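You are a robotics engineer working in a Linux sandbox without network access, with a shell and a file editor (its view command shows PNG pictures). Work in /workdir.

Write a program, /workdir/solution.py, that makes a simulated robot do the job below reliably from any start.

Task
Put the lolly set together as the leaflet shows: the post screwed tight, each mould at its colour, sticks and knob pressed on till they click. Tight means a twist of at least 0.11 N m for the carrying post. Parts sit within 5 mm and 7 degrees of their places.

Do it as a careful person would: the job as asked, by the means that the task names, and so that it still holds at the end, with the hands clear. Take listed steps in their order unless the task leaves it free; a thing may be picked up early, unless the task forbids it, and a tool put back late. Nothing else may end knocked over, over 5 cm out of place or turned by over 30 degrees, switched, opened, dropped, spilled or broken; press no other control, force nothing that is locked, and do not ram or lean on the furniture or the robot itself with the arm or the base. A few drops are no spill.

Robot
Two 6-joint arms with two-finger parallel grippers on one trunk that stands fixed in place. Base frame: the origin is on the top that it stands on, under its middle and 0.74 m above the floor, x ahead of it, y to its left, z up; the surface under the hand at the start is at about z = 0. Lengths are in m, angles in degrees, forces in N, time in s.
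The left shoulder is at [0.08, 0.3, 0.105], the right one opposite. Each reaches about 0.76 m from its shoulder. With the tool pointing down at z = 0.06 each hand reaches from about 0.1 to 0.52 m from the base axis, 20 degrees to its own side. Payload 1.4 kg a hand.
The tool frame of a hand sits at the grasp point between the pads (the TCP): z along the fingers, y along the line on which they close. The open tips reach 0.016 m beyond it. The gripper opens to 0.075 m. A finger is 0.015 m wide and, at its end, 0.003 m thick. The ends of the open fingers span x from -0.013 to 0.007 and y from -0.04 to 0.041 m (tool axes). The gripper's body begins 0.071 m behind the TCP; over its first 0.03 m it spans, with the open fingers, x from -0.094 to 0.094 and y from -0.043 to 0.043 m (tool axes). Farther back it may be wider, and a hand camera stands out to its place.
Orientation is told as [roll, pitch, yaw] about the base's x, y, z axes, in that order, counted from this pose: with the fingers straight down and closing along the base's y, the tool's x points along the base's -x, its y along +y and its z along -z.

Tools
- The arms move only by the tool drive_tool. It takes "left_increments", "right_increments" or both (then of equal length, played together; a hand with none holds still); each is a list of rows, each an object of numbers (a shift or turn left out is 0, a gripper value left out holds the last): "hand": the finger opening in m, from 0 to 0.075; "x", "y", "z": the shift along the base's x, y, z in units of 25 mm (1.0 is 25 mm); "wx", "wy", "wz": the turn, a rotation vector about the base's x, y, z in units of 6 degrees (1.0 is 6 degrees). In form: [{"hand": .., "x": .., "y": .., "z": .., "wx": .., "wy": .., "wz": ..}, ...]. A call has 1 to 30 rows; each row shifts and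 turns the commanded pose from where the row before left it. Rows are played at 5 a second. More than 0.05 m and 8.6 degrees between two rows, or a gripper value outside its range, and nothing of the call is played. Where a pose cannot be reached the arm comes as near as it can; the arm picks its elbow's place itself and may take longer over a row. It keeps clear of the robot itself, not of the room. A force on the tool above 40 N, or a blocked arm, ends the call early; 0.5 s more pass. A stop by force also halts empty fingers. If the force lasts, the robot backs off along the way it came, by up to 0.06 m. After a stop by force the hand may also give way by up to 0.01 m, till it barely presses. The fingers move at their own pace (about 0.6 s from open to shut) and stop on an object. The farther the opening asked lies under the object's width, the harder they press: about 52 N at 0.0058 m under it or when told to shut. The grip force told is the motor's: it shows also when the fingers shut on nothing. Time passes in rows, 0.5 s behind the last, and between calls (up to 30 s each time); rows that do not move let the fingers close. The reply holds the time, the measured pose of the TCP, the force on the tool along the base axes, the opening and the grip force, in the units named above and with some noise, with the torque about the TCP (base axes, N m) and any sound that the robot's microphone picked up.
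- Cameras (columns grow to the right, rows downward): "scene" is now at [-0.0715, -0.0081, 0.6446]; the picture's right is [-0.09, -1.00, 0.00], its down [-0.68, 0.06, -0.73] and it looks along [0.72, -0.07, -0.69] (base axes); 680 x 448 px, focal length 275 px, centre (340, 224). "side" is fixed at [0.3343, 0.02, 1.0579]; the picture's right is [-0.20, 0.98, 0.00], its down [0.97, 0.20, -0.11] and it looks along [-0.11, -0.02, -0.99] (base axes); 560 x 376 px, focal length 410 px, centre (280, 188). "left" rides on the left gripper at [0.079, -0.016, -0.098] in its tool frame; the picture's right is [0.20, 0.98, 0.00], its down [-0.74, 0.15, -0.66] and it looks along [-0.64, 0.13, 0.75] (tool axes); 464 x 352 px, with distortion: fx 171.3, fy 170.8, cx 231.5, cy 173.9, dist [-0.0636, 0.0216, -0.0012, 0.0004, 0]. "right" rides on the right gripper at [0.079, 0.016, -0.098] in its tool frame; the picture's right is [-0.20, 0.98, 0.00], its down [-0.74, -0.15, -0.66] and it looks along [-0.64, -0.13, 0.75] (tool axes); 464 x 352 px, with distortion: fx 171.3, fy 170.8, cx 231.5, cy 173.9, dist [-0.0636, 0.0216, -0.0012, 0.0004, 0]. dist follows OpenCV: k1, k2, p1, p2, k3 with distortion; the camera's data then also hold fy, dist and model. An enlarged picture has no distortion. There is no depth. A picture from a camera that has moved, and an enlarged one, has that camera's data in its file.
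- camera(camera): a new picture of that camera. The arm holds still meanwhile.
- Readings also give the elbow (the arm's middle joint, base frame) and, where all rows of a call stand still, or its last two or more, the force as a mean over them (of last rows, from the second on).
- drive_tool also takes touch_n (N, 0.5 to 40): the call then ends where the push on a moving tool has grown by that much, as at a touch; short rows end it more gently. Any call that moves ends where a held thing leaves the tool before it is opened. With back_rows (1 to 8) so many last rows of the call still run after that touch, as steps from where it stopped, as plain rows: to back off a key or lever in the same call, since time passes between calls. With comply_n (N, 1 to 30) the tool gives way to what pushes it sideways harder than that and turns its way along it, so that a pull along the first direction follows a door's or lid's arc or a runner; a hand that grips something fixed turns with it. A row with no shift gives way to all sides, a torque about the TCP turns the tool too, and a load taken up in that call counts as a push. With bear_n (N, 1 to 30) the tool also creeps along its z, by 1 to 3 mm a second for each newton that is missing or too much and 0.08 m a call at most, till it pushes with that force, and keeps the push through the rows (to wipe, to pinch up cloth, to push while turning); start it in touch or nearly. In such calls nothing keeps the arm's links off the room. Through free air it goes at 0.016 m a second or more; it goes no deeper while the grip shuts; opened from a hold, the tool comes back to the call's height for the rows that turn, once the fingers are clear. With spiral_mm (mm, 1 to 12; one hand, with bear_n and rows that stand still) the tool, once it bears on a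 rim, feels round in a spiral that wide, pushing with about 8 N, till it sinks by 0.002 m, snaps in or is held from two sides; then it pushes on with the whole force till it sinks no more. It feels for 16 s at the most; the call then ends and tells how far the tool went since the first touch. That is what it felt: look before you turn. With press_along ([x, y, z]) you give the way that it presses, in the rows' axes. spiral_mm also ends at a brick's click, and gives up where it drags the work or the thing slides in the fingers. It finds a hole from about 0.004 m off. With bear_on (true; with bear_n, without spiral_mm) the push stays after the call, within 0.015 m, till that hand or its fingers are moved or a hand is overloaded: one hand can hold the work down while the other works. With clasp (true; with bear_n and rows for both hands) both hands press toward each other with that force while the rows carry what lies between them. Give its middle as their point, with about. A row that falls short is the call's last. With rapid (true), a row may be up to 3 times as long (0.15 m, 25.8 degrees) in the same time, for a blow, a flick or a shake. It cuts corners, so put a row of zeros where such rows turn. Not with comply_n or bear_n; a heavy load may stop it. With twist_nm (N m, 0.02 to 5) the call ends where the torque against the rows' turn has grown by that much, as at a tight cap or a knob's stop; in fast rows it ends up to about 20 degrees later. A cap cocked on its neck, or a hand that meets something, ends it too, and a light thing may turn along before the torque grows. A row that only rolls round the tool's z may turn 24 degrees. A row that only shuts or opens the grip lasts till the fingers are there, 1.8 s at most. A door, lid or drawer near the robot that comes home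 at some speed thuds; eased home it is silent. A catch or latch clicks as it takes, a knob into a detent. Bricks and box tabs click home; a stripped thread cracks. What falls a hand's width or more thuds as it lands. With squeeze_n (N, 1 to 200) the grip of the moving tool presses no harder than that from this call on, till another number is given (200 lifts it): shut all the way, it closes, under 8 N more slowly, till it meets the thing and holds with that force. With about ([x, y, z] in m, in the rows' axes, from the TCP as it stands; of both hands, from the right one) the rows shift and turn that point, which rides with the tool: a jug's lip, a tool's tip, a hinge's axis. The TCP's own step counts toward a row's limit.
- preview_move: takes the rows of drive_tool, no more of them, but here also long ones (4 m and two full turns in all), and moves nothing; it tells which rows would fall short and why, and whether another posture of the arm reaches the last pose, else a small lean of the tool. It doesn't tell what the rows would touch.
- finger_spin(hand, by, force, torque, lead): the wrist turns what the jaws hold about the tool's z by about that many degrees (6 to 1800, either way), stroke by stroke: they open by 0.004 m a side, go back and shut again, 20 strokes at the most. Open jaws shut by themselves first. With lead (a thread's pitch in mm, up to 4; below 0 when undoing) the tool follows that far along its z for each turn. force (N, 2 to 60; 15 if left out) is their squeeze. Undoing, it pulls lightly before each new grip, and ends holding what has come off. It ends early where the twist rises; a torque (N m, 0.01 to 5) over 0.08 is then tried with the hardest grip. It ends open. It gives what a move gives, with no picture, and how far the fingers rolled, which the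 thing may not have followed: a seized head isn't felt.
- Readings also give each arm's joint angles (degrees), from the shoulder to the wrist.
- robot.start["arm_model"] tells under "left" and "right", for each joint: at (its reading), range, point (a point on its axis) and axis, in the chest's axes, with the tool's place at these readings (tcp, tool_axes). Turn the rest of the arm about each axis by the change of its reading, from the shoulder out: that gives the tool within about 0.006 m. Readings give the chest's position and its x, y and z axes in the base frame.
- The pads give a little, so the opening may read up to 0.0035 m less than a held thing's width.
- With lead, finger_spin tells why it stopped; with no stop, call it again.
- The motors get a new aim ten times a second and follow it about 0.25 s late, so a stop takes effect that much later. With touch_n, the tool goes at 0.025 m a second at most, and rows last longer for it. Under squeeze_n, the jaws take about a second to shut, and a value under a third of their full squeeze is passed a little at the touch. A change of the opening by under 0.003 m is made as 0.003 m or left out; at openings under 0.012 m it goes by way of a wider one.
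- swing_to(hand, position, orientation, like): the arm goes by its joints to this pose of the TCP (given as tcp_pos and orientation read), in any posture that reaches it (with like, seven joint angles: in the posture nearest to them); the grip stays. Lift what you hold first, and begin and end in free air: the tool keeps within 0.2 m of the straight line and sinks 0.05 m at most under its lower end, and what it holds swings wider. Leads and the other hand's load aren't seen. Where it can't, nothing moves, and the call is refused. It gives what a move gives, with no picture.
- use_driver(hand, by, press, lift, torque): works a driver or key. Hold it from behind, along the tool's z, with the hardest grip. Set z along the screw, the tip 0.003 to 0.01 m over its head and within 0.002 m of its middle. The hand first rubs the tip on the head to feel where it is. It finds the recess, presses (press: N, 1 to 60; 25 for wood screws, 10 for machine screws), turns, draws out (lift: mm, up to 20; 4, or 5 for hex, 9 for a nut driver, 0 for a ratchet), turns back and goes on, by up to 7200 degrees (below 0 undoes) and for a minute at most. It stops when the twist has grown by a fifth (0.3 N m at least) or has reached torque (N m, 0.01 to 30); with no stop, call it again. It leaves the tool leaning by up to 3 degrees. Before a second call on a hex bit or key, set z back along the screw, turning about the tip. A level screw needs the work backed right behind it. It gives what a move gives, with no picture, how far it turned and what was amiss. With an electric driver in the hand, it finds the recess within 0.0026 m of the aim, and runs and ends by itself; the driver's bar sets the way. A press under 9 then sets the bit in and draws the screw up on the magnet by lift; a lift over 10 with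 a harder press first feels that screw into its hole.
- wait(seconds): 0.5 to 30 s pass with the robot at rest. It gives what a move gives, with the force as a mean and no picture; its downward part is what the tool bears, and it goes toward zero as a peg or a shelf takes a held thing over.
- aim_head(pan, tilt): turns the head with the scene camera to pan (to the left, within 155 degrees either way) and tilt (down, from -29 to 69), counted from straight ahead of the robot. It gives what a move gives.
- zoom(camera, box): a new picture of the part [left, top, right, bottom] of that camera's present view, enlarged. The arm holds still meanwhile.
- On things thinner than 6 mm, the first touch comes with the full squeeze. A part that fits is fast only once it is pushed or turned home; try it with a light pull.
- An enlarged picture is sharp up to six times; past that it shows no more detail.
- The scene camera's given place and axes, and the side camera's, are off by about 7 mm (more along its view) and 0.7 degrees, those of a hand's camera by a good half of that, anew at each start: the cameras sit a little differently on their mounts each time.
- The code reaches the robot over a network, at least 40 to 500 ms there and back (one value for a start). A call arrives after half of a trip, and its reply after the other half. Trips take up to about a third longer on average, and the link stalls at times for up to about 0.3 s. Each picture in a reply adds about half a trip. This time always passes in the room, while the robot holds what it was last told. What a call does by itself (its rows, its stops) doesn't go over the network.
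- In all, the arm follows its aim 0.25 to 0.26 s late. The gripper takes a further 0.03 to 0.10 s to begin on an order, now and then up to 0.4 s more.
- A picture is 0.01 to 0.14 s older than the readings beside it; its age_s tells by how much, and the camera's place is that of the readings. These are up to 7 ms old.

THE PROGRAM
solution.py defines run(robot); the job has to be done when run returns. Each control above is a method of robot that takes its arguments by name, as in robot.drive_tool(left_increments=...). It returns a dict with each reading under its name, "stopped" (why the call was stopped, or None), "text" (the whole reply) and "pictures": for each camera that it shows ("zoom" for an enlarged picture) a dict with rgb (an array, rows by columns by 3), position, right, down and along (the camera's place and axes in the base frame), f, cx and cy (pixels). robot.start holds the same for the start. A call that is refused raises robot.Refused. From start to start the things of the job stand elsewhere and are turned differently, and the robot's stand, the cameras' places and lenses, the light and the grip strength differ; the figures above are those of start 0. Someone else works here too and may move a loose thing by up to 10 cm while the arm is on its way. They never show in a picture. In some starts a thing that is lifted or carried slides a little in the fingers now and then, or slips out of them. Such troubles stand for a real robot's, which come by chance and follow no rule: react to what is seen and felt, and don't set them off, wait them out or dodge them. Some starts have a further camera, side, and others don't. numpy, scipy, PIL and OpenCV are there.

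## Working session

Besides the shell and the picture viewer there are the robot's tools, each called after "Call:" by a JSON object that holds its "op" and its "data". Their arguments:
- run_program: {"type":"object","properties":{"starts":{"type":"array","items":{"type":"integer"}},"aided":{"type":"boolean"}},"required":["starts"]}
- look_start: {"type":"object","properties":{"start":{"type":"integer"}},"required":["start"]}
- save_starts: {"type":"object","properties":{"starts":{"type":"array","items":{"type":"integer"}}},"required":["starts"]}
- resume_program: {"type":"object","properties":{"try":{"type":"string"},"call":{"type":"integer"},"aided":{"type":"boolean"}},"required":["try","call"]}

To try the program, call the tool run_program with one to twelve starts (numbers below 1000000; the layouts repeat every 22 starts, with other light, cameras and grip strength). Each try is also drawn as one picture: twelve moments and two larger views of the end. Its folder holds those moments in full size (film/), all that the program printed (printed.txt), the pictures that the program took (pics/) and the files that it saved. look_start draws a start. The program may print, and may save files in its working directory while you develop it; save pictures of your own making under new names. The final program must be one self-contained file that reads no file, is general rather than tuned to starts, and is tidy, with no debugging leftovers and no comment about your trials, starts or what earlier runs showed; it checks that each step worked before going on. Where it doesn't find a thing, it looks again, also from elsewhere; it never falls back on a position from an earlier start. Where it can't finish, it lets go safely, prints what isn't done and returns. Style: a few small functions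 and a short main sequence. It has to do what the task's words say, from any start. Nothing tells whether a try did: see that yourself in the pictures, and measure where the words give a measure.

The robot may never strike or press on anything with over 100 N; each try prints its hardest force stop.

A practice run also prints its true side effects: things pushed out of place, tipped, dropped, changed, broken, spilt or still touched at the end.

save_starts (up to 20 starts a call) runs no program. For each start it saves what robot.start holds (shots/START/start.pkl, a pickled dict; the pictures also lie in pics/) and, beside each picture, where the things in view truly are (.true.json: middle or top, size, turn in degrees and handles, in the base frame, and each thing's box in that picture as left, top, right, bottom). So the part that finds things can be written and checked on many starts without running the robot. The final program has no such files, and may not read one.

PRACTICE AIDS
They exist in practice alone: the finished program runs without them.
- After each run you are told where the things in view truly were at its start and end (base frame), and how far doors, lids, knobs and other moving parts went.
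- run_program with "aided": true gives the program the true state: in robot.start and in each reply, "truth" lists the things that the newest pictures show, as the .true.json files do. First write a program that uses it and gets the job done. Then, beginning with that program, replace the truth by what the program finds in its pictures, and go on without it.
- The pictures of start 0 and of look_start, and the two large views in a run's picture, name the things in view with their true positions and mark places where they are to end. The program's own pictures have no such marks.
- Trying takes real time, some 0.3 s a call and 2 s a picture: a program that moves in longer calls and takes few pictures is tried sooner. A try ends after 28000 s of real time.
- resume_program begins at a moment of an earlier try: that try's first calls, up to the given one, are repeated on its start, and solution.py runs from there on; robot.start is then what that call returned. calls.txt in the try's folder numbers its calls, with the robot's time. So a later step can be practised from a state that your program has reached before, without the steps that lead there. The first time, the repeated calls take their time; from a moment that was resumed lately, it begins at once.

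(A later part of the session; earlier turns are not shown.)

```bash
cd /workdir && cat src/main.py src/cell.py src/arm.py src/things.py src/grips.py
```

```text
# ---------------------------------------------------------------- the job


def rise(cell):
    """Bring the hands up from their start and out of the scene camera's view."""
    for arm in cell.arms:
        arm.slide(pose(arm.tool()[:3, 3] + (-0.02, 0, 0.08)) @ turn("y", -25) @ DOWN, pace=0.012)
        arm.swing(arm.need(shift(0.3, arm.base[1, 3], 0.28) @ turn("y", -35) @ DOWN))
        arm.swing(arm.park)


def free_hand(cell, arm):
    """After a mishap: keep a loose part that is still well held, let go of anything else, and rise clear."""
    if np.abs(arm.aim - arm.park).max() <= 3 and not arm.holds:
        return
    arm.play([arm.joints()] * 3, push=0)
    name = arm.holds
    if name:
        cell.things[name] = arm.tool() @ arm.held
        if arm.clicked or cell.at_seat(name):
            cell.note_seated(name, arm.clicked)
        if name in cell.seated or abs(arm.width() - arm.span) > 0.005:
            arm.holds = None
            cell.doubt(name)
    if not arm.holds:
        arm.grip(max(arm.width(), arm.span) + PLAY * (arm.reply[arm.side + "_grasp_force"] > 3))
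    tool = arm.tool()
    for height in (0.075, 0.05, 0.025):
        if all(arm.solve(raised(tool, height * k), 0) is not None for k in (0.5, 1)):
            return arm.slide(raised(tool, height), shake=0.5)


def get_bearings(cell):
    """Find all things anew, measure the arms if that is still to do, and see which parts are in their seats."""
    for arm in cell.arms:
        free_hand(cell, arm)
    survey(cell)
    for arm in cell.arms:
        if not arm.calibrated:
            calibrate(cell, arm)
    if not any(arm.holds for arm in cell.arms):
        for name, found in list(cell.doubts.items()):
            cell.things[name] = look_around(cell, name, found)
            del cell.doubts[name]
    cell.seated = [name for name in ORDER if not cell.holder(name) and cell.at_seat(name)]
    cell.fast = {name for name in cell.seated if name in cell.fast or not kind_of(name).push}


def fetch(cell, name):
    """Bring the stand to where this step's parts go on best, and pick the part up."""
    step = next(step for step in STEPS if name in step)
    goal = best_station(cell, [other for other in step if other not in cell.seated]) if "knob" in cell.fast else None
    if goal is not None:
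        carry_stand(cell, goal)
    choices = (not cell.stops[name] and options(cell, name, cell.things[name], cell.things)
               or options(cell, name, cell.things[name], cell.things, spare=0))
    option = to_seat(cell, name, choices, cell.things) or best_detour(cell, name, choices).option
    take(cell, name, option)
    lift_out(cell, option.arm)


def deliver(cell, arm):
    name, kind = arm.holds, kind_of(arm.holds)
    if not follow_stand(cell):
        raise Trouble("the stand has moved")
    if turn_for(cell, arm, seat_of(name, cell.things), pressing(kind, held_option(arm).grip)):
        insert(cell, arm)
    else:
        set_down(cell, arm)


def put_on(cell, name):
    """Get a part fast in its seat, from wherever it is."""
    for _ in range(12):
        if name in cell.fast:
            return
        holder = next((arm for arm in cell.arms if arm.holds), None)
        if holder and not sight_held(cell, holder):
            lay_aside(cell, holder)
        elif holder:
            deliver(cell, holder) if holder.holds == name else set_down(cell, holder)
        elif cell.doubts:
            raise Trouble("the %s has still to be found" % next(iter(cell.doubts)))
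        elif name in cell.seated:
            fasten(cell, name)
        else:
            fetch(cell, name)
    raise Trouble("the %s does not get home" % name)


def assemble(cell):
    """Work through the leaflet, looking at everything anew at the start, after each mishap and at the end."""
    for _ in range(20):
        try:
            get_bearings(cell)
            if cell.fast == set(ORDER):
                return
            for name in ORDER:
                put_on(cell, name)
        except (Trouble, cell.robot.Refused, ValueError, cv2.error) as trouble:
            print("Looking again, because", trouble)
            cell.mishaps += 1


def stand_down(cell):
    """Put down what is still held and bring the hands clear."""
    for arm in cell.arms:
        try:
            free_hand(cell, arm)
            if arm.holds:
                lay_aside(cell, arm)
            park(cell, arm)
        except Trouble as trouble:
            print("The %s arm stays where it is, because %s" % (arm.side, trouble))


def run(robot):
    cell = Cell(robot)
    rise(cell)
    cell.head = Head(robot)
    assemble(cell)
    stand_down(cell)
    missing = [name for name in ORDER if name not in cell.fast]
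    print("Not done: " + ", ".join(missing) if missing else "The lolly set is put together.")

# ---------------------------------------------------------------- what the robot knows


class Cell:
    """The robot, where the things are believed to be, which parts are in their seats, and which have been made fast.

    doubts holds the things that are still to be found for sure, each with its best fit so far, and stops the waystations
    at which each part has been set down."""

    def __init__(self, robot):
        self.robot, self.things, self.seated, self.fast, self.head = robot, {}, [], set(), None
        self.doubts, self.stops = dict.fromkeys(RACKS + ORDER), collections.defaultdict(list)
        self.tries, self.misses, self.mishaps, self.random = collections.Counter(), [], 0, np.random.default_rng(0)
        self.arms = [Arm(robot, "left"), Arm(robot, "right")]
        self.arms[0].other, self.arms[1].other = self.arms[::-1]

    def room(self, arm, *without):
        return Room(arm, self.things, without + (arm.holds,))

    def holder(self, name):
        return next((arm for arm in self.arms if arm.holds == name), None)

    def with_stand_at(self, at):
        """The things' places if the stand is at a pose, with the parts on it squarely in their seats."""
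        things = {**self.things, "stand": at}
        for name in self.seated:
            things[name] = at @ seat_on_stand(name)
            if name not in self.fast:
                things[name][2, 3] = self.things[name][2, 3]
        if "post" in self.seated:
            things["post"] = things["post"] @ turn("z", yaw_of(self.things["post"]) - yaw_of(self.things["stand"]))
        return things

    def place(self, name, at):
        self.things = self.with_stand_at(at) if name == "stand" else {**self.things, name: at}

    def bodies(self, name, at):
        """What else there is, as shapes with their places, if a thing is at a pose."""
        things = self.with_stand_at(at) if name == "stand" else dict(self.things)
        things.update({arm.holds: arm.tool() @ arm.held for arm in self.arms if arm.holds})
        return ([(SHAPES[other], place) for other, place in things.items() if other != name]
                + [body for arm in self.arms for body in arm_bodies(arm, arm.joints())])

    def slots(self, name):
        """The free slots of a part's rack."""
        kind = kind_of(name)
        slots = [self.things[kind.rack] @ slot for slot in kind.slots if kind.rack in self.things]
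        return [slot for slot in slots
                if all(apart(slot, at, kind.shape) > 0.03 for other, at in self.things.items() if other != name and other in SEATS)]

    def lift_of(self, name):
        """How far a part has to rise to come free."""
        at = self.things[name]
        return kind_of(name).lift_at(at) - ((at - seat_of(name, self.things))[2, 3] if name in self.seated else 0)

    def note_seated(self, name, fast):
        self.seated += [name] * (name not in self.seated)
        if fast and name not in self.fast:
            self.fast.add(name)
            self.mishaps = 0

    def whim(self):
        """A random cost that grows with each further mishap on one part, so that other ways get tried."""
        return self.random.uniform(0, max(0, self.mishaps - 1))

    def wariness(self, tool):
        """The added cost of a pose that is like those at which taking a part has failed."""
        return 3 * sum(alike(tool, miss, 0.02) for miss in self.misses)

    def doubt(self, name):
        if name in SEATS:
            self.doubts[name] = None

    def note_found(self, name, found):
        self.doubts[name] = found
        if found:
            self.things[name] = found.at
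            if found.sure():
                del self.doubts[name]

    def at_seat(self, name):
        """Whether a part stands in its seat, fast or not."""
        if name in self.doubts:
            return False
        kind, off = kind_of(name), inv(seat_of(name, self.things)) @ self.things[name]
        if name in self.fast:
            return np.linalg.norm(off[:3, 3]) < 0.015
        return (np.hypot(*off[:2, 3]) < 0.007 and -0.006 < off[2, 3] < kind.loose and tilt_of(off) < 8
                and (kind.copies > 2 or abs(wrap(yaw_of(off), 180)) < 10))


def travel(cell, arm, q):
    """Bring the arm, with what it holds, to a posture, once the other is out of the way."""
    if np.abs(arm.other.aim - arm.other.park).max() > 3:
        travel_alone(cell, arm.other, arm.other.park)
    travel_alone(cell, arm, q)


def carried(arm):
    """Points on the hand and on what it holds, in the tool's frame."""
    points = hand_points(arm.side, arm.width())
    return np.vstack([points, apply(arm.held, SHAPES[arm.holds].skin)]) if arm.holds else points


def travel_alone(cell, arm, q):
    cell.room(arm).travel(q, carried(arm))


def park(cell, arm):
    if np.abs(arm.aim - arm.park).max() > 3:
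        travel_alone(cell, arm, arm.park)

# ---------------------------------------------------------------- an arm, its camera and its errors

PARK = np.array([12, -35, 100, 48, 0, 0], float)
GIVE = np.array([0.74, 0.74, 0.74, 5.9, 6.4, 6.2])  # degrees that each joint yields to a newton metre
ROW_UNITS = np.repeat([0.025, np.radians(6)], 3)
SHAKE = np.array([1.0, 1.2, -1.2, 1.2, 1.0, 1.0])
# What the readings leave out, give or take: the joints' offsets and their flex under gravity, shift and turn of the
# hand's camera, shift and lean of the arm's foot (mm and degrees).
ERRORS = np.r_[0, 0, 0, 0, 0, 0, 0.04, 0.03, 0.3, -1.0, 0, 0, 0, 0, 0, 0, 0, 0, -1.5, 0, -0.6]
ERROR_SPREAD = np.r_[1, 1, 1, 4, 3, 3, 0.04, 0.06, 0.15, 0.3, 4, 4, 6, 0.4, 0.4, 0.4, 12, 10, 4, 0.3, 0.4]


class Trouble(Exception):
    """A step did not work out."""


def camera_frame(picture):
    return pose(picture["position"], np.array([picture["right"], picture["down"], picture["along"]]).T)


def bent(q, errors):
    """By how many degrees the joints truly differ from their readings q."""
    lean = np.radians(q[1:4].sum() - 180)
    pitch = -1.37 * np.sin(lean)
    elbow = 4.57 * np.cos(np.radians(q[1] + q[2] - 103.8)) + pitch
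    shoulder = 7.43 * np.sin(np.radians(q[1])) + elbow
    side = 0.5 * np.cos(lean) * np.sin(np.radians(q[4]))
    return errors[:6] + np.r_[0, errors[6:10] * (shoulder, elbow, pitch, side), 0]


def most_push(tool):
    """The hardest downward push (N) that the soft wrist gives with the tool in this attitude."""
    return min(34.0, 18 / GIVE[3] / (np.hypot(*tool[:2, :3] @ (0.044, 0, 0.24)) + 0.001))


def zoom_box(picture, frame, points, border=0.15):
    """The part of a camera's picture that shows the points."""
    size = np.array(picture["rgb"].shape[1::-1])
    p = apply(inv(frame), points)
    p = p[:, :2] / np.maximum(p[:, 2:], 0.02)
    p *= 1 - 0.05 * ("dist" in picture) * np.minimum((p ** 2).sum(1, keepdims=True), 2)
    p = p * picture["f"] + (picture["cx"], picture["cy"])
    half = size / 2 * np.clip((1 + 2 * border) * (np.ptp(p, axis=0) / size).max(), 1 / 6, 1)
    middle = np.clip((p.min(0) + p.max(0)) / 2, half, size - half)
    return [int(round(v)) for v in np.r_[middle - half, middle + half]]


class Arm:
    """One arm. Its poses are true ones: the errors of its readings are taken off."""

    def __init__(self, robot, side):
        self.robot, self.side = robot, side
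        self.base = shift(0.06, 0.3 if side == "left" else -0.3)
        self.reply, self.lens, self.push = robot.start, robot.start["pictures"][side], 0.0
        self.take_stock()
        self.mount = inv(self.order) @ camera_frame(self.lens)
        self.set_errors(ERRORS)
        self.white, self.calibrated, self.clicked, self.other = 1.0, False, False, None
        self.holds, self.held, self.span = None, None, 0.0
        self.park = PARK * (1 if side == "left" else -1, 1, 1, 1, 1, 1)

    def joints(self):
        return inverse(self.base, read_pose(self.reply, self.side))

    def width(self):
        return self.reply[self.side + "_width"]

    def set_errors(self, errors):
        self.errors = errors
        self.camera = self.mount @ pose(errors[10:13] / 1000, rot(np.radians(errors[13:16])))
        self.foot = self.base @ pose(errors[16:19] / 1000, rot(np.radians([errors[19], errors[20], 0])))

    def frames(self, q=None):
        q = self.joints() if q is None else q
        return link_frames(self.foot, q + bent(q, self.errors))

    def tool(self, q=None):
        return self.frames(q)[-1]

    def eye(self, q=None):
        return self.tool(q) @ self.camera

    def solve(self, tool, least=2.0):
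        """The readings at which the tool is truly at this pose; None where it cannot get."""
        true = inverse(self.foot, tool)
        if margin(true) < least:
            return None
        q = true - bent(true - bent(true, self.errors), self.errors)
        return q if margin(q) >= least else None

    def need(self, tool):
        q = self.solve(tool, 0.0)
        if q is None:
            raise Trouble("a pose is out of the %s arm's reach" % self.side)
        return q

    def levers(self, q):
        """How far the tool sinks, in metres a radian, as each joint turns."""
        return (forward(self.base, q)[2, 3] - np.array([forward(self.base, q + e)[2, 3] for e in np.eye(6) * 0.1])) / np.radians(0.1)

    def leaning(self, q, push):
        """The pose to order for the soft joints to stay at q while the tool pushes straight down with so many newtons."""
        return forward(self.base, q + push * self.levers(q) * GIVE if push else q)

    def take_stock(self):
        self.aim = self.joints()
        self.order = self.leaning(self.aim, self.push)

    def drive(self, rows):
        try:
            self.reply = self.robot.drive_tool(**{self.side + "_increments": rows})
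            hitch = self.reply["stopped"]
        except self.robot.Refused as refusal:
            hitch = refusal
        self.clicked |= any(word in self.reply.get("heard", "") for word in ("click", "snap"))
        if not hitch and "out of reach" in self.reply["text"]:
            hitch = self.miss(self.tool(self.aim)) > 0.012 and "it fell short"
            self.take_stock()
        if hitch:
            self.push = 0.0
            self.take_stock()
            raise Trouble("the %s arm was held up: %s" % (self.side, hitch))
        if "leant on" in self.reply["text"]:
            self.aim = self.joints()
            raise Trouble("the %s arm has brushed against something" % self.side)

    def play(self, postures, push=None):
        """Run through joint postures, one a row, while the downward push changes to a new value, or through several."""
        steps, order, stages = [], self.order, np.r_[self.push, self.push if push is None else push]
        pushes = np.interp(np.linspace(0, len(stages) - 1, len(postures) + 1)[1:], range(len(stages)), stages)
        for self.aim, self.push in zip(postures, pushes):
            step = step_between(order, self.leaning(self.aim, self.push))
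            parts = int(max(np.linalg.norm(step[:3]) / 0.045, np.linalg.norm(step[3:]) / 0.14)) + 1
            steps += [step / parts] * parts
            order = stepped(order, step)
        for first in range(0, len(steps), 30):
            self.order = functools.reduce(stepped, steps[first:first + 30], self.order)
            self.drive([dict(zip(("x", "y", "z", "wx", "wy", "wz"), (step / ROW_UNITS).tolist()))
                        for step in steps[first:first + 30]])

    def swing(self, goal):
        """Go by the joints to a posture, starting and ending gently."""
        start = self.aim
        far = np.linalg.norm(self.tool(goal)[:3, 3] - self.tool(start)[:3, 3])
        rows = int(max(np.abs(goal - start).max() / 4, far / 0.02)) + 2
        self.play([start + (goal - start) * (1 - np.cos(np.pi * k / rows)) / 2 for k in range(1, rows + 1)])

    def follow(self, tools, pace=0.005, shake=0.0, push=None):
        """Go straight from pose to pose, so many metres a row. Shaking frees the joints from their friction."""
        line = []
        for start, end in zip([self.tool(self.aim)] + tools, tools):
            step = step_between(start, end)
            rows = int(max(np.linalg.norm(step[:3]), 0.15 * np.linalg.norm(step[3:])) / pace) + 1
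            line += [self.need(stepped(start, step * k / rows)) for k in range(1, rows + 1)]
        sizes = np.r_[np.ones(len(line)), np.linspace(0.9, 0.3, 6), 0] * shake if shake else np.zeros(len(line))
        self.play([line[min(k, len(line) - 1)] + SHAKE * size * (-1) ** k for k, size in enumerate(sizes)], push)

    def slide(self, tool, **manner):
        self.follow([tool], **manner)

    def press(self, tool, force):
        """Push straight down at a pose, and ease off in the same call, before the strained arm counts as blocked."""
        q = self.need(tool)
        self.play([q + SHAKE * 0.5 * (-1) ** k for k in range(19)] + [q], [0.7 * force, force, force, 0.7 * force, 7])

    def above(self, tool):
        return self.tool()[2, 3] - tool[2, 3]

    def miss(self, tool):
        step = step_between(self.tool(), tool)
        return np.linalg.norm(step[:3]) + 0.05 * np.linalg.norm(step[3:])

    def settle(self, tool, within=0.0012):
        """Come to rest at a pose in free air, as closely as the joints' friction lets the arm."""
        goal = self.need(tool)
        for count in range(4):
            self.play([goal + SHAKE * size * (-1) ** k for k, size in enumerate(np.r_[np.linspace(1, 0.2, 10), 0])])
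            miss, force = self.miss(tool), np.linalg.norm(self.reply[self.side + "_wrist_force"])
            if miss > 0.012 and count or miss > 0.004 and force > 12:
                raise Trouble("the %s arm does not get where it should" % self.side)
            self.take_stock()
            if miss < within:
                return

    def grip(self, opening):
        opening = float(np.clip(opening, 0, 0.075))
        if abs(opening - self.width()) > 0.003:
            self.drive([{"hand": opening}] + [{}] * 2)

    def snap(self, points, border=0.15):
        """An enlarged picture of the points, and the joint readings at which it was taken."""
        box_ = zoom_box(self.lens, self.eye(), points, border)
        picture = self.robot.zoom(camera=self.side, box=box_)["pictures"]["zoom"]
        return picture, inverse(self.base, camera_frame(picture) @ inv(self.mount))

    def look(self, points, border=0.15):
        picture, q = self.snap(points, border)
        return View(picture, self.eye(q), self.white)

# ---------------------------------------------------------------- the things of the job (mm) and the robot's body

COLUMN, ROW, DECK, POCKET_FLOOR, STUD_TOP = 72, 40, 34, 6, 46
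POCKETS = {"red": (-COLUMN, ROW), "orange": (0, ROW), "yellow": (COLUMN, ROW),
           "green": (-COLUMN, -ROW), "blue": (0, -ROW), "purple": (COLUMN, -ROW)}
STAND = Shape([[box((-110, 110), (-70, 70), (0, DECK))]],
              [oblong(220, 140, DECK)] + [oblong(43, 24.7, DECK, at=p)[::-1] for p in POCKETS.values()]
              + [oblong(36, 8, DECK + 0.2, at=(x, y * 61 / ROW))[::-1] for x, y in POCKETS.values()],
              spacing=4, silhouette=False)
MOULD = Shape([[oblong(39.5, 19.2, 0, 4.6), oblong(46.5, 26.9, 88, 7.2)]], [oblong(42.4, 22.7, 88, 6)[::-1]], spacing=2)
STICK = Shape([[oblong(23.6, 11.9, 1, 2.6), oblong(23.6, 11.9, 33.7, 2.6), oblong(17.2, 8.8, 39, 2.5)],
               [oblong(53, 34, 0, 9), oblong(53, 34, 3, 9)],
               [oblong(41, 21.5, 1, 6), oblong(41, 21.5, -4, 6), oblong(37, 18, -6.5, 5)],
               [oblong(11, 3.2, 0, 1), oblong(11, 3.2, -51.8, 1), oblong(6.2, 3.2, -56, 1)]], spacing=1.5)
POST = Shape([[ring(7.8, 0), ring(7.8, 95)], [ring(12.75, 94.4, 8), ring(12.75, 124.6, 8)],
              [ring(4.8, 124), ring(4.8, 134.4), ring(3.4, 135.8)]], spacing=2)
KNOB = Shape([[ring(17 * np.cos(a), 28 + 17 * np.sin(a), 20) for a in np.linspace(-1.4, 1.4, 11)],
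              [ring(11.2, 0, 20), ring(11.2, 13.5, 20)]], spacing=1.5)
MOULD_SLOTS = [(x, y, 5) for x in (-74, 0, 74) for y in (-40, 40)]
STICK_SLOTS = [(x, y, 64) for x in (-74, 0, 74) for y in (-85, -5)]
LOW_RACK = Shape([[box((-110, 110), (-70, 70), (0, 14))]],
                 [oblong(220, 140, 14)] + [oblong(44.5, 25.5, 14, at=p)[::-1] for p in MOULD_SLOTS],
                 spacing=4, silhouette=False)
TALL_RACK = Shape([[box((-110, 110), (-115, 25), (0, 64))], [box((-110, 110), (24, 115), (0, 34))]],
                  [oblong(220, 140, 64, at=(0, -45)), oblong(220, 90, 34, at=(0, 70))]
                  + [oblong(42, 22.5, 64, at=p)[::-1] for p in STICK_SLOTS], spacing=4, silhouette=False)
COUNTER = Shape([[box((50, 620), (-70, -12), (0, 170))], [box((50, 620), (-70, -50), (170, 450))]], spacing=6, silhouette=False)

# Hue, half the width of its band, and least saturation.
HUES = {"red": (1, 13, 0.4), "orange": (25, 11, 0.5), "yellow": (45, 12, 0.5), "green": (127, 30, 0.38),
        "teal": (182, 20, 0.4), "blue": (217, 16, 0.42), "purple": (270, 28, 0.3)}


def likeness(rgb, colour):
    """How much each pixel of a white-balanced picture looks like the colour, from 0 to 1."""
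    hue, saturation, value = cv2.split(cv2.cvtColor(rgb, cv2.COLOR_RGB2HSV))
    if colour == "white":
        low = rgb.min(2)
        return np.clip(low / np.percentile(low, 98), 0, 1) ** 2
    middle, width, least = HUES[colour]
    return (np.clip(2.5 - 2 * np.abs(wrap(hue - middle)) / width, 0, 1)
            * np.clip(0.5 + (saturation - least) / 0.2, 0, 1) * np.clip((value - 12) / 15, 0, 1))


def white_of(rgb):
    """The colour cast of a picture, from the brightest pixels that are not clipped."""
    pixels = rgb.reshape(-1, 3).astype(np.float32)
    pixels = pixels[pixels.max(1) < 250]
    white = pixels[pixels.min(1) >= np.percentile(pixels.min(1), 94)].mean(0)
    return white / white.mean()


SHAPES = {"stand": STAND, "post": POST, "knob": KNOB, "low rack": LOW_RACK, "tall rack": TALL_RACK, "counter": COUNTER}
COLOURS = {"stand": "white", "post": "teal", "knob": None, "low rack": None, "tall rack": None, "counter": None}
for _colour in POCKETS:
    SHAPES[_colour + " mould"], SHAPES[_colour + " stick"] = MOULD, STICK
    COLOURS[_colour + " mould"] = COLOURS[_colour + " stick"] = _colour

# ---------------------------------------------------------------- how the parts are held and where they belong

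PLAY = 0.016  # how much wider than a part the fingers stand when they come and go


class Grip:
    """A way to hold a part: the tool's poses in the part's frame that its symmetry makes alike."""

    def __init__(self, tool, copies, width, cost, yields=0.005):
        self.tools = [turn("z", 360 * k / copies) @ tool for k in range(copies)]
        self.width, self.cost, self.least = width, cost, width - yields


def grips_across(shape, copies, height, yaw, width, flattest=0):
    """The grips across a width of a part, at a height, for all tilts of the tool from the flattest on that clear it."""
    for tilt, back in itertools.product(range(-110, 111, 5), (0, 9)):
        tool = shift(z=height / 1000) @ turn("z", yaw) @ turn("y", -tilt) @ DOWN @ shift(x=0.002, z=-back / 1000)
        if (abs(tilt) >= flattest and (tilt % 10 == 0 or 0 < tilt < 90)
                and shape.distance(apply(tool, hand_points("left", width / 1000 + 0.006)[::3])).min() > 0.002):
            yield Grip(tool, copies, width / 1000, abs(tilt - 20) / 30 + back / 4 + (yaw != 90) / 2)


def flange_grips():
    """Grips on the rim of a stick's flange, beside the plug, to get it out of a corner."""
    for angle, roll in itertools.product(range(-80, 91, 10), (0, 180)):
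        facing = shift(z=0.0015) @ turn("z", angle) @ turn("x", 90) @ turn("z", roll)
        tools = (facing @ shift(x=0.001, z=-back / 2000) for back in range(50, 90))
        tool = next(tool for tool in tools if STICK.distance(apply(tool, hand_points("left", 0.0075))).min() > 0.0012)
        yield Grip(tool @ shift(z=0.0015), 2, 0.012, 9, yields=0.011)


class Kind:
    """A kind of part (mm). It is lifted by so much to come free; entry is how far above its seat it meets its host, loose
    how high it may stand once it is in, and push the most that fastening it takes (N). It comes in the slots of a rack, and
    lies on the table turned about x and y."""

    def __init__(self, shape, copies, across, lift, entry, loose, push, rack, slots, lying):
        self.shape, self.copies, self.push = shape, copies, push
        self.lift, self.entry, self.loose = lift / 1000, entry / 1000, loose / 1000
        self.rack, self.slots = rack, [pose(np.array(slot) / 1000) for slot in slots]
        turns = [turn("x", x) @ turn("y", y) for x, y in lying]
        self.rests = [raised(t, -apply(t, shape.corners)[:, 2].min()) for t in turns]
        self.grips = sorted((grip for way in across for grip in grips_across(shape, copies, *way)), key=lambda grip: grip.cost)

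    def lift_at(self, at):
        return self.lift if tilt_of(at) < 30 else 0.04


KINDS = {
    "post": Kind(POST, copies=8, across=[(109, 22.5, 24)], lift=50, entry=12, loose=9, push=9,
                 rack="tall rack", slots=[(45, 78, 4)], lying=[(92.5, 0)]),
    "knob": Kind(KNOB, copies=16, across=[(28, 90, 34)], lift=35, entry=11, loose=8, push=26,
                 rack="tall rack", slots=[(-45, 78, 34)], lying=[(0, 0), (78, 0)]),
    "mould": Kind(MOULD, copies=2, across=[(78, 90, 46), (78, 0, 26.8), (45, 90, 43, 70)], lift=50, entry=28, loose=4, push=0,
                  rack="low rack", slots=MOULD_SLOTS,
                  lying=[(0, 0), (87.8, 0), (0, 87.6), (180, 0)]),
    "stick": Kind(STICK, copies=2, across=[(26, 90, 23.6), (26, 0, 11.9), (16, 90, 23.6, 70), (-40, 90, 11, 70)],
                  lift=72, entry=56, loose=45, push=16, rack="tall rack", slots=STICK_SLOTS,
                  lying=[(108, 0), (74.5, 0), (0, 115), (0, 68)])}
KINDS["stick"].grips += flange_grips()
# Each part's host and its seat there.
SEATS = {"post": ("stand", shift(z=DECK / 1000)), "knob": ("post", shift(z=0.1246))}
for _colour, _pocket in POCKETS.items():
    SEATS[_colour + " mould"] = ("stand", shift(_pocket[0] / 1000, _pocket[1] / 1000, POCKET_FLOOR / 1000))
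    SEATS[_colour + " stick"] = (_colour + " mould", shift(z=0.088))
# The leaflet's steps.
STEPS = [["post"], ["knob"]] + [[colour + kind for colour in row] for row in (("yellow", "orange", "red"), ("purple", "blue", "green"))
                                for kind in (" mould", " stick")]
ORDER = sum(STEPS, [])
RACKS = ["low rack", "tall rack"]


def kind_of(name):
    return KINDS[name.split()[-1]]


def seat_of(name, things):
    host, seat = SEATS[name]
    return things[host] @ seat


def seat_on_stand(name):
    host, seat = SEATS[name]
    return seat if host == "stand" else seat_on_stand(host) @ seat
```

```bash
cd /workdir && cat src/plan.py src/room.py src/expkit.py src/devkit.py
```

```text
# ---------------------------------------------------------------- choosing grips and places


@functools.lru_cache(maxsize=None)
def both_openings(side, width):
    return thinned(np.vstack([hand_points(side, width), hand_points(side, width + PLAY)]), 0.002)


def rate(room, tool, width, lift, push=0, spare=1):
    """What it costs to come down on a pose, work the fingers, push and go up again; None if it cannot be done.

    With spare, room is kept for things to turn out a little differently."""
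    arm, postures, gap = room.arm, [], 0.012
    hand = both_openings(arm.side, round(width, 4))
    for height in (0, lift, lift / 4, lift / 2):
        postures.append(arm.solve(raised(tool, height), 2 + 4 * spare))
        if postures[-1] is None:
            return None
    if push and margin(postures[0] + push * arm.levers(postures[0]) * GIVE) < 1 + 2 * spare:
        return None
    for q in postures:
        gap = room.clearance(q, hand, gap)
        if gap < 0.001 + 0.0025 * spare:
            return None
    cramp = 0.025 - min(elbow_room(q, hand[::3]) for q in postures[:2])
    if cramp > 0.03 - 0.005 * spare:
        return None
    stretch = max(0, 60 - min(q[2] for q in postures))
    return ((0.012 - gap) * 150 + max(0, 15 - min(map(margin, postures))) / 12 + (postures[0][4] / 60) ** 2
            + (stretch / 18) ** 2 + (max(0, cramp) / 0.012) ** 2)


def best_hold(room, kind, grip, at, skew=None, **manner):
    """Cost and pose, in the part's frame, of the best way to use a grip on a part at a pose; None if there is none.

    A part that lies loose may be met askew: it turns to the fingers as they close."""
    found, at = [], raised(at, max(0, -apply(at, kind.shape.corners)[:, 2].min()))
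    for hold in grip.tools:
        tool = at @ hold
        if skew is not None:
            tool = stepped(tool @ shift(z=0.008), np.r_[0, 0, 0, np.radians(skew)]) @ shift(z=-0.008)
        cost = rate(room, tool, grip.width, kind.lift_at(at), **manner) if abs(tool[2, 1]) < 0.5 else None
        if cost is not None and (skew is None or kind.shape.distance(
                apply(inv(at) @ tool, hand_points("left", grip.width + PLAY))).min() > 0.001):
            found.append((cost + (0 if skew is None else np.linalg.norm(skew) / 30), inv(at) @ tool))
    return min(found, key=lambda item: item[0], default=None)


def pressing(kind, grip):
    """The push that a grip is to give at the seat: none if it is too flat for that."""
    return kind.push if most_push(grip.tools[0]) >= max(kind.push, 16) else 0


Option = collections.namedtuple("Option", "cost arm grip hold")


def options(cell, name, at, things, seat=False, spare=1):
    """All ways to hold a part at a pose, the cheapest first."""
    kind, found = kind_of(name), []
    turned = [UP * turn_ for turn_ in (-8, 8, -16, 16, -24, 24)]
    leaning = [UP * turn_ + at[:3, 0] * lean for turn_ in range(-24, 25, 8) for lean in (-28, -20, -12, 12, 20, 28)]
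    for skews in [[None], turned, leaning] if tilt_of(at) > 30 else [[None]]:
        for arm in cell.arms:
            room = Room(arm, things, [name])
            for grip, skew in itertools.product(kind.grips, skews):
                best = best_hold(room, kind, grip, at, skew, push=pressing(kind, grip) * seat, spare=spare)
                if best:
                    found.append(Option(grip.cost + best[0] + cell.whim() + cell.wariness(at @ best[1]), arm, grip, best[1]))
        if any(option.cost < 9 for option in found):
            break
    return sorted(found, key=lambda option: option.cost)


def fastening_options(cell, name, things):
    kind = kind_of(name)
    return [option for option in options(cell, name, seat_of(name, things), things, seat=True)
            if pressing(kind, option.grip) == kind.push]


def best_match(choices, name, at, things, seat=False, spare=1):
    """The cheapest of the ways to hold a part that also serves at another pose, with the cost of both; or None."""
    kind, best = kind_of(name), None
    rooms = {arm: Room(arm, things, [name]) for arm in {option.arm for option in choices}}
    for option in choices:
        if best and option.cost >= best.cost:
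            break
        there = best_hold(rooms[option.arm], kind, option.grip, at, push=pressing(kind, option.grip) * seat, spare=spare)
        if there and (not best or option.cost + there[0] < best.cost):
            best = option._replace(cost=option.cost + there[0])
    return best


def to_seat(cell, name, choices, things):
    """The same for the part's seat, where a flat grip calls for a second one to fasten it."""
    best = best_match(choices, name, seat_of(name, things), things, seat=True)
    if best and pressing(kind_of(name), best.grip) < kind_of(name).push:
        return next((best._replace(cost=best.cost + second.cost) for second in fastening_options(cell, name, things)), None)
    return best


def free_spots(cell, name, things):
    """Spots on the table that have room for a part, the handiest first."""
    room = Room(cell.arms[0], things, [name])
    spots = sorted(itertools.product(np.arange(0.14, 0.44, 0.04), np.arange(-0.28, 0.29, 0.04)),
                   key=lambda spot: np.hypot(spot[0] - 0.24, (abs(spot[1]) - 0.06) / 2))
    patch = np.vstack([ring(radius, 0.012) for radius in (0.02, 0.045, 0.07)])
    return [spot for spot in spots if room.gap(patch + (*spot, 0), 0.013) >= 0.013]


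def centred_on(spot, shape, at):
    return shift(*(spot - apply(at, shape.centre)[:2])) @ at


def waystations(cell, name, things):
    """New poses at which a part can be set down on its way: free slots of its rack and free spots on the table."""
    kind = kind_of(name)
    lying = [centred_on(spot, kind.shape, yaw @ rest) for spot in free_spots(cell, name, things)[:10]
             for rest in kind.rests[:1 + (kind.shape is MOULD)]
             for yaw in YAWS[:None if tilt_of(rest) else len(YAWS) // kind.copies:2]]
    return [at for at in (lying + cell.slots(name) if kind.shape is MOULD else cell.slots(name) + lying)
            if not any(alike(at, been, 0.01) for been in cell.stops[name][-3:])]


Detour = collections.namedtuple("Detour", "cost at option")


def detours(cell, name, choices, things, **manner):
    """The waystations that one of the ways to hold a part serves, and from which it can go on to its seat."""
    onward = options(cell, name, seat_of(name, things), things, seat=True)
    for at in waystations(cell, name, things) if onward else []:
        option = best_match(choices, name, at, things, **manner)
        then = option and best_match(onward, name, at, things)
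        if then:
            yield Detour(option.cost + then.cost + cell.whim(), at, option)


def best_detour(cell, name, choices, **manner):
    """The cheapest of the first few of these, or else a new waystation at which there are many ways to hold the part."""
    found = list(itertools.islice(detours(cell, name, choices, cell.things, **manner), 6))
    if not found:
        served = [(at, best_match(choices, name, at, cell.things, **manner)) for at in waystations(cell, name, cell.things)]
        served = [(at, option) for at, option in served if option]
        found = [Detour(cell.whim() - np.log1p(len(options(cell, name, at, cell.things))), at, option)
                 for at, option in served[::len(served) // 8 + 1]]
    if not found:
        raise Trouble("there is no way to take the %s anywhere" % name)
    return min(found, key=lambda detour: detour.cost)

# ---------------------------------------------------------------- where to carry the stand

CARRY_LIFT = 0.016


class Floor:
    """The poses, on a grid about its present one, that the stand can be carried to just above the table."""

    def __init__(self, cell):
        stand = cell.things["stand"]
        axes = [np.r_[np.arange(now, low, -0.01)[:0:-1], np.arange(now, max(high, now + 0.001), 0.01)]
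                for now, low, high in ((stand[0, 3], 0.13, 0.42), (stand[1, 3], -0.2, 0.2))]
        self.nodes = np.stack(np.meshgrid(*axes, yaw_of(stand) + np.arange(0, 360, 7.5), indexing="ij"), -1)
        index = np.arange(self.nodes.size // 3).reshape(self.nodes.shape[:3])
        self.nodes = self.nodes.reshape(-1, 3)
        self.gaps, start = self.measure(cell), self.nearest(stand)
        toll = np.where(self.gaps < min(0.004, self.gaps[start]), np.inf, 1 + 30 * np.clip(1 - self.gaps / 0.025, 0, 1) ** 3)
        links = []
        for step in itertools.product((0, 1, -1), repeat=3):
            ends = np.roll(np.pad(index, ((1, 1), (1, 1), (0, 0)), constant_values=-1), step, (0, 1, 2))[1:-1, 1:-1]
            a, b = index[ends >= 0], ends[ends >= 0]
            links.append(np.c_[np.linalg.norm(step) * (toll[a] + toll[b] - 1 + 1e-9) if any(step) else toll[a], a, b])
        links = np.vstack(links)
        links = links[np.isfinite(links[:, 0])]
        graph = coo_matrix((links[:, 0], links[:, 1:].T.astype(int)), (index.size, index.size))
        self.costs, self.before = dijkstra(graph, indices=start, return_predecessors=True)

    def measure(self, cell):
        """The gap between the stand and all else at each pose."""
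        bodies = [(SHAPES[name], at) for name, at in cell.things.items() if name not in ["stand"] + cell.seated]
        bodies += [(POLE, np.eye(4)), (LEAFLET, np.eye(4))] + [(FOOT, arm.foot) for arm in cell.arms]
        free = np.ones((600, 600), np.uint8)
        for shape, at in bodies:
            for piece in shape.pieces:
                cv2.fillConvexPoly(free, cv2.convexHull(np.round(apply(at, piece)[:, :2] * 500 + (150, 300)).astype(np.int32)), 0)
        room = cv2.distanceTransform(free, cv2.DIST_L2, cv2.DIST_MASK_PRECISE) / 500
        corners = oblong(0.22, 0.14, 0)
        outline = np.vstack([corners] + [along(a, b, 0.01) for a, b in zip(corners, np.roll(corners, 1, 0))]) @ (1, 1j, 0)
        points = (self.nodes[:, :2] @ (1, 1j))[:, None] + np.exp(1j * np.radians(self.nodes[:, 2:])) * outline
        return room[np.round(points.imag * 500 + 300).astype(int), np.round(points.real * 500 + 150).astype(int)].min(1)

    def pose(self, node):
        return shift(*self.nodes[node, :2]) @ turn("z", self.nodes[node, 2])

    def distances(self, at):
        return np.hypot(np.linalg.norm(self.nodes[:, :2] - at[:2, 3], axis=1), wrap(self.nodes[:, 2] - yaw_of(at)) / 750)

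    def nearest(self, at):
        return int(np.argmin(self.distances(at)))

    def path(self, goal):
        nodes = [int(np.argmin(self.distances(goal) + np.where(np.isfinite(self.costs), 0, 9)))]
        while self.before[nodes[0]] >= 0:
            nodes.insert(0, self.before[nodes[0]])
        return [self.pose(node) for node in nodes]

    def stations(self, arm, side, count):
        """Poses, not too alike, at which a long side of the stand faces the arm at a handy distance."""
        to_arm = (arm.base[:2, 3] - self.nodes[:, :2]) @ (1, 1j)
        askew = wrap(np.degrees(np.angle(to_arm)) - self.nodes[:, 2] - 90 * side)
        scores = ((askew / 40) ** 2 + ((np.abs(to_arm) - 0.39) / 0.08) ** 2 + self.costs / 200
                  + np.clip(1 - self.gaps / 0.025, 0, 1))
        while count and np.isfinite(scores.min()):
            at = self.pose(np.argmin(scores))
            scores[self.distances(at) < 0.035] = np.inf
            count -= 1
            yield at


def stays_clear(option, at, stand):
    """Whether the hand that holds a part at a pose keeps out of the stand and all that it may carry."""
    points = apply(inv(stand) @ at @ option.hold, both_openings(option.arm.side, option.grip.width))
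    return not (np.abs(points) < (0.115, 0.075, 0.14)).all(1).any()


def part_cost(cell, name, choices, things, bound):
    """What it costs to bring a part to its seat, if need be by a waystation, as far as that is less than the bound."""
    best = to_seat(cell, name, choices, things)
    if best:
        return best.cost
    seconds = fastening_options(cell, name, things) if choices and bound > 9 else []
    cost = min((option.cost + (9 if option.arm is choices[0].arm else 17) for option in seconds), default=50)
    if cost < min(50, bound) and tilt_of(things[name]) > 30 and not next(detours(cell, name, choices, things), None):
        return cost + 25
    return cost


def step_cost(cell, picks, stand, bound):
    """What it costs to put the parts on if the stand is at a pose, as far as that is less than the bound."""
    things, total = cell.with_stand_at(stand), 0.0
    for name, choices in picks.items():
        choices = [option for option in choices if stays_clear(option, things[name], stand)]
        total += part_cost(cell, name, choices, things, bound - total)
        things[name] = seat_of(name, things)
        if total >= bound:
            break
    return total


def best_station(cell, names):
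    """Where the stand is best for putting on these parts of one row; None if that is where it is."""
    things = {name: at for name, at in cell.things.items() if name not in ["stand"] + cell.seated}
    picks = {name: options(cell, name, things.pop(name), things) for name in names}
    best, bound = None, step_cost(cell, picks, cell.things["stand"], np.inf) - 3
    if bound > 1.5 * len(names):
        floor, side = Floor(cell), np.sign(seat_on_stand(names[0])[1, 3])
        arms = sorted(cell.arms, key=lambda arm: sum(np.linalg.norm((cell.things[name] - arm.base)[:2, 3]) for name in names))
        for at in itertools.chain(floor.stations(arms[0], side, 10), floor.stations(arms[1], side, 3)):
            cost = step_cost(cell, picks, at, bound)
            if cost < bound:
                best, bound = at, cost - 0.3
    return best


def longest_stroke(cell, path):
    """The way to hold the knob in which an arm can carry the stand farthest along a path, and the poses up to there."""
    knob, best = seat_on_stand("knob"), (0, 0, None)
    for arm in cell.arms:
        room = cell.room(arm, "knob")
        for grip in [grip for grip in KINDS["knob"].grips if grip.cost < 0.7]:
            for hold in grip.tools:
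                count, least = 0, 20
                for at in path:
                    postures = [arm.solve(raised(at @ knob @ hold, height), 7) for height in (0, KINDS["knob"].lift)]
                    if any(q is None for q in postures):
                        break
                    count, least = count + 1, min(least, *map(margin, postures))
                merit = (count - round(2 * cell.whim()), least / 10 - grip.cost)
                if merit > best[:2] and rate(room, path[0] @ knob @ hold, grip.width, KINDS["knob"].lift) is not None:
                    best = merit + (Option(0, arm, grip, hold), path[:count])
    if best[0] < 2:
        raise Trouble("no arm can carry the stand on")
    return best[2:]

# ---------------------------------------------------------------- keeping clear of things

FINGER = Shape([[box((-9, 7), (0, 2.5), (16,)), box((-22, 7), (0, 5), (0,))],
                [box((-22, 7), (0, 5), (0,)), box((-42, 8), (0, 14), (-24,)), box((-62, 9), (0, 20), (-40,)),
                 box((-62, 10), (0, 26), (-68,))],
                [box((-62,), (0, 14), (-40, -68)), box((-97,), (0, 14), (-53, -68))]], spacing=4)
PALM = Shape([[box((-97, 10), (-43, 43), (-66, -96))], [box((-94, -70), (-25, 25), (-96, -108))],
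              [ring(29, -96, 12) - (44, 0, 0), ring(29, -170, 12) - (44, 0, 0)]], spacing=9)
CAMERA = Shape([[box((68, 108), (-3, 35), (-93, -133))], [box((-15,), (-6, 6), (-108, -122)), box((80,), (8, 22), (-106, -120))]],
               spacing=7)
MOTOR = Shape([[apply(turn("y", 90), ring(30, x, 12)) - UP * WRIST_DROP * 1000 for x in (35, 95)]], spacing=9)
FOOT = Shape([[ring(55, 0, 16), ring(55, 145, 16)], [box((-36, 36), (-100, 100), (0, 6))]], spacing=7)
POLE = Shape([[ring(58, 0, 16), ring(58, 30, 16), ring(45, 500, 16)]], spacing=12)
LEAFLET = Shape([[box((505, 515), (-400, 400), (0, 330))]], spacing=12)
LINK = Shape([[ring(50 * np.cos(a), 50 * np.sin(a), 10) for a in np.linspace(-1.3, 1.3, 5)]], spacing=12)
MIRROR = np.diag([1.0, -1.0, 1.0, 1.0])


def hand_parts(side, opening):
    """The gripper as shapes with their places in the tool's frame."""
    jaw = shift(y=opening / 2)
    return [(FINGER, jaw), (FINGER, MIRROR @ jaw), (PALM, np.eye(4)), (CAMERA, MIRROR if side == "left" else np.eye(4))]


def hand_points(side, opening):
    return np.vstack([apply(at, shape.skin) for shape, at in hand_parts(side, opening)])


def bones(frames):
    """Points along the middle of upper arm, forearm and wrist, from the frames of their joints."""
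    shoulder, elbow, wrist, centre, _ = (frame[:3, 3] for frame in frames)
    k = np.linspace(0, 1, 12)[:, None]
    return np.vstack([shoulder + (elbow - shoulder) * k, elbow + (wrist - elbow) * k, centre])


def arm_bodies(arm, q):
    """An arm in a posture, as shapes with their places."""
    frames = arm.frames(q)
    return ([(shape, frames[-1] @ at) for shape, at in hand_parts(arm.side, arm.width())]
            + [(LINK, pose(point)) for point in bones(frames)[::2]] + [(MOTOR, frames[2]), (FOOT, arm.foot)])


def elbow_room(q, points):
    """How far points on the tool keep from where the robot would stop them short of its own foot and upper arm."""
    shoulder, _, _, _, tool = link_frames(np.eye(4), q)
    points = apply(tool, points)
    column = np.c_[np.hypot(*points[:, :2].T) - 0.055, points[:, 2] - 0.145]
    plate = np.abs(points) - (0.036, 0.1, 0.006)
    limb = np.abs(apply(inv(shoulder), points) - UP * UPPER_ARM / 2) - UP * UPPER_ARM / 2
    return min(np.linalg.norm(np.maximum(outside, 0), axis=1).min() - least
               for outside, least in ((column, 0.01), (plate, 0.025), (limb, 0.04)))


class Room:
    """All that one arm has to keep clear of while the other is parked."""

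    def __init__(self, arm, things, without=()):
        self.arm = arm
        bodies = [(FOOT, arm.foot), (POLE, np.eye(4)), (LEAFLET, np.eye(4))] + arm_bodies(arm.other, arm.other.park)
        bodies += [(SHAPES[name], at) for name, at in things.items() if name not in without]
        self.bodies = [(shape, inv(at)) for shape, at in bodies]
        boxes = [apply(at, shape.corners) for shape, at in bodies]
        self.lows, self.highs = np.array([b.min(0) for b in boxes]), np.array([b.max(0) for b in boxes])

    def gap(self, points, most, first=0):
        """How near the points come to the table or any body from the first on, up to the most that matters."""
        low, high = points.min(0), points.max(0)
        most = min(most, low[2] + 0.002)
        for k in np.flatnonzero(((self.lows < high + most) & (self.highs > low - most)).all(1)):
            if k >= first and most > 0:
                most = self.bodies[k][0].gap(apply(self.bodies[k][1], points), most)
        return most

    def clearance(self, q, carried, most):
        """The same for the arm in a posture, with points that ride on its tool."""
        frames = self.arm.frames(q)
        points, links = apply(frames[-1], carried), bones(frames)
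        most = min(self.gap(points, most), cdist(points[::7], links[:19]).min() - 0.035)
        return min(self.gap(apply(frames[2], MOTOR.skin), most), self.gap(links[6:], most + 0.045, first=1) - 0.045)

    def passable(self, a, b, carried, ends, wanted):
        """Whether the way by the joints from a to b keeps the wanted gap, or nearly that of the end it is close to."""
        count = int(np.abs(b - a).max() / 1.5) + 2
        for k in np.random.default_rng(0).permutation(count):
            q = a + (b - a) * k / (count - 1)
            least = min([wanted] + [gap - 0.002 + 0.0007 * np.abs(q - end).max() for end, gap in ends])
            if self.clearance(q, carried, wanted) < least:
                return False
        return True

    def route(self, goal, carried, wanted):
        """Postures that lead from the present one to the goal, by way of others tried at random."""
        arm, random = self.arm, np.random.default_rng(0)
        ends = [(q, self.clearance(q, carried, wanted)) for q in (arm.aim, goal)]
        if self.passable(arm.aim, goal, carried, ends, wanted):
            return [goal]
        trees = [[[arm.aim]], [[goal]]]
        for attempt in range(400):
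            a, b = (tree[random.integers(len(tree))][-1] for tree in trees)
            wide = min(1.0, 0.3 + attempt / 40)
            step = wide * random.normal((0, 0, 0.09, 0, 0, 0), (0.06, 0.06, 0.04, 0.3, 0.3, 0.3))
            via = arm.solve(stepped(arm.tool(a + (b - a) * random.choice([0, 0.5, 1])), step))
            if via is None or self.clearance(via, carried, wanted) < wanted:
                continue
            ways = [next((way + [via] for way in sorted(tree, key=lambda way: np.abs(way[-1] - via).max() + 30 * len(way))[:4]
                          if self.passable(way[-1], via, carried, ends, wanted)), None) for tree in trees]
            if ways[0] and ways[1]:
                return ways[0][1:] + ways[1][-2::-1]
            for tree, way in zip(trees, ways):
                tree += [way] if way else []
        if wanted < 0.01:
            raise Trouble("there is no free way for the %s arm" % arm.side)
        return self.route(goal, carried, 0.6 * wanted)

    def travel(self, goal, carried, wanted=0.02):
        for q in self.route(goal, carried, wanted):
            self.arm.swing(q)
import traceback
_fit_thing=fit_thing;LAST=[]
def fit_thing(cell,view,name,at,slack,search=0.008,pivot=None):
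    f=_fit_thing(cell,view,name,at,slack,search,pivot);LAST.append((view,name,at,slack,search,pivot,f,list(view.blockers)));return f
def report(tag,rec,keep=False):
    view,name,at,slack,search,pivot,f,bl=rec;view.blockers=bl;shape=SHAPES[name];c=pose(shape.centre);tr=TRUTH.get(name)
    n=save(tag+' '+name,overlay(view,[(shape,at,(255,0,0)),(shape,f.at,(0,0,255))],2 if view.size[0]<500 else 1))
    log('fit',tag,name,'pic',n,'share %.2f n %d/%d'%(f.share,f.count,f.shown),'moved',D(at@c,f.at@c),'vs truth',D(tr@c,f.at@c) if tr is not None else '')
    if keep or f.share<.7: pickle.dump(dict(rgb=view.rgb.astype('f2'),f=view.f,middle=view.middle,frame=view.frame,tag=name,guess=at,at=f.at,truth=tr,slack=slack,pivot=pivot,search=search,
        blockers=[([k for k,v in globals().items() if v is b[0]][0],)+b[1:] for b in bl]),open('v%03d.pkl'%n,'wb'))
_first_good=first_good
def first_good(fits):
    LAST.clear();f=_first_good(fits);report('hand%d'%len(LAST),next(r for r in LAST if r[6] is f));return f
_still=still_there
def still_there(cell,view,name):
    ok=_still(cell,view,name);f=LAST[-1][6]
    if not ok or f.share<.65: report('still=%s'%ok,LAST[-1])
    return ok
_locate=locate
def locate(cell,camera,wide,name):
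    LAST.clear();t=time.time();f=_locate(cell,camera,wide,name)
    if f is None: log('LOCATE failed',name,len(LAST),P(TRUTH[name]) if name in TRUTH else '');save('lost '+name,overlay(wide,[]))
    else: report('locate%s %.1fs'%(''if f.sure() else '?',time.time()-t),next(r for r in LAST if r[6] is f))
    return f
def show(x):
    if isinstance(x,Option): return '%s tilt%.0f w%.0f cost%.1f'%(x.arm.side,tilt_of(x.hold@DOWN),x.grip.width*1000,x.cost)
    if isinstance(x,Arm): return x.side+':'+str(x.holds)
    if isinstance(x,np.ndarray) and x.shape==(4,4): return P(x)
    if isinstance(x,(Cell,dict)): return ''
    if isinstance(x,(list,tuple)): return '['+' '.join(show(v) for v in x[:3])+']'
    if isinstance(x,float): return '%.4f'%x
    return str(x)[:40]
def traced(fn):
    def g(*a,**k):
        log('>',fn.__name__.upper(),*[show(x) for x in a]);t=time.time()
        try: r=fn(*a,**k)
        except Trouble as e:
            if not hasattr(e,'seen'): e.seen=1;log('TROUBLE in',fn.__name__,e)
            raise
        if r is not None: log('<',fn.__name__,show(r),'%.1fs'%(time.time()-t))
        return r
    return g
for _n in 'take let_go lower sink set_down press_home insert screw_tight stroke_range fasten carry_stand free_hand get_bearings fetch deliver best_station best_detour look_around calibrate longest_stroke lay_aside carry_along lift_out'.split(): globals()[_n]=traced(globals()[_n])
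_follow=Arm.follow
def follow(s,tools,**k):
    _follow(s,tools,**k);log('  slid',s.side[0],'z%.0f'%(tools[-1][2,3]*1000),D(tools[-1],s.tool()),st(s),'push %.0f'%s.push)
Arm.follow=follow
_route=Room.route
def route(s,*a):
    t=time.time();w=_route(s,*a);log('  route',s.arm.side[0],len(w),'%.1fs'%(time.time()-t),w[-1].round());return w
Room.route=route
_gb=get_bearings;LIMIT=[20];SURVEY_ONLY=False
def get_bearings(cell):
    LIMIT[0]-=1
    if LIMIT[0]<0: raise KeyboardInterrupt
    if SURVEY_ONLY: survey(cell);raise KeyboardInterrupt
    _gb(cell);log('seated',len(cell.seated),'fast',len(cell.fast),'errors',*[a.errors for a in cell.arms if LIMIT[0]==19])
_run=run
def run(robot):
    t=time.time()
    try: _run(Spy(robot))
    except KeyboardInterrupt: print('too many troubles')
    except Exception: log(traceback.format_exc());print('CRASH',traceback.format_exc()[-300:])
    log('END real %.0fs'%(time.time()-t))

# ---- dev only
import pickle,time,builtins,os
np.set_printoptions(precision=2,suppress=True,linewidth=220)
_LOG=open('log.txt','w');_T={'t':0,'n':0,'pics':0}
def log(*a): _LOG.write('%6.1f #%d '%(_T['t'],_T['n'])+' '.join(str(x) for x in a)+'\n');_LOG.flush()
def P(t): return '(%.1f %.1f %.1f y%.1f t%.1f)'%(*t[:3,3]*1000,yaw_of(t),tilt_of(t))
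def D(a,b): d=step_between(a,b);return '[%.1f %.1f %.1f | %.1f %.1f %.1f]'%(*d[:3]*1000,*np.degrees(d[3:]))
TRUTH={}
def true_name(n): return {'lolly stand':'stand','carrying post':'post','ball knob':'knob','tall drainer':'tall rack','low drainer':'low rack'}.get(n,n.replace(' lolly',''))
def true_pose(t):
    n=true_name(t['name']);c=pose(t['centre'])@turn('z',t['yaw'])
    if 'stick' in n: return c@turn('x',t['tilt'] if t['tilt']>45 else 0)@shift(z=.0085)
    if n=='knob': return c@shift(z=-.0225)
    return c@shift(z=-t['size'][2]/2)
def note_truth(r):
    for t in r.get('truth') or []:
        if true_name(t['name']) in SHAPES: TRUTH[true_name(t['name'])]=true_pose(t);TRUTH['raw '+true_name(t['name'])]=t
class Spy:
    def __init__(s,robot): s.robot,s.start,s.Refused=robot,robot.start,robot.Refused;note_truth(robot.start)
    def __getattr__(s,k):
        def call(**kw):
            r=getattr(s.robot,k)(**kw);_T['n']+=1;_T['t']=r.get('time',_T['t']);note_truth(r)
            extra={a:b for a,b in r.items() if not a.startswith(('left_','right_','chest','head','left joints','right joints','taken','stop')) and 'times;' not in a and a not in('text','time','pictures','truth','stopped')}
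            if k!='preview_move' and (r.get('stopped') or extra): log('  REPLY',k,r.get('stopped'),extra)
            return r
        return call
def overlay(view,items,k=1):
    im=np.ascontiguousarray(np.clip(view.rgb,0,255).astype('u1')[:,:,::-1])
    if k>1: im=cv2.resize(im,None,fx=k,fy=k,interpolation=cv2.INTER_CUBIC)
    for shape,at,col in items:
        for p in visible_edges(view,shape,at)[2]: cv2.circle(im,tuple(np.round(((p+.5)*k-.5)*16).astype(int)),10,col,-1,cv2.LINE_AA,4)
    return im
def save(tag,im):
    _T['pics']+=1;cv2.imwrite('d%03d_%s.jpg'%(_T['pics'],tag.replace(' ','_')),im,[1,88]);return _T['pics']
def tool_at(p,yaw=0,tilt=0): return pose(p)@turn('z',yaw)@turn('y',-tilt)@DOWN
def st(a): r=a.reply;return 'F%s M%s dq%s w%.1f'%(np.array(r.get(a.side+'_mean force',r[a.side+'_wrist_force'])),np.array(r[a.side+'_moment']),inverse(a.base,a.order)-a.joints(),a.width()*1000)
def raw(n): t=TRUTH['raw '+n];return t['centre'],t['yaw'],t['tilt']
```

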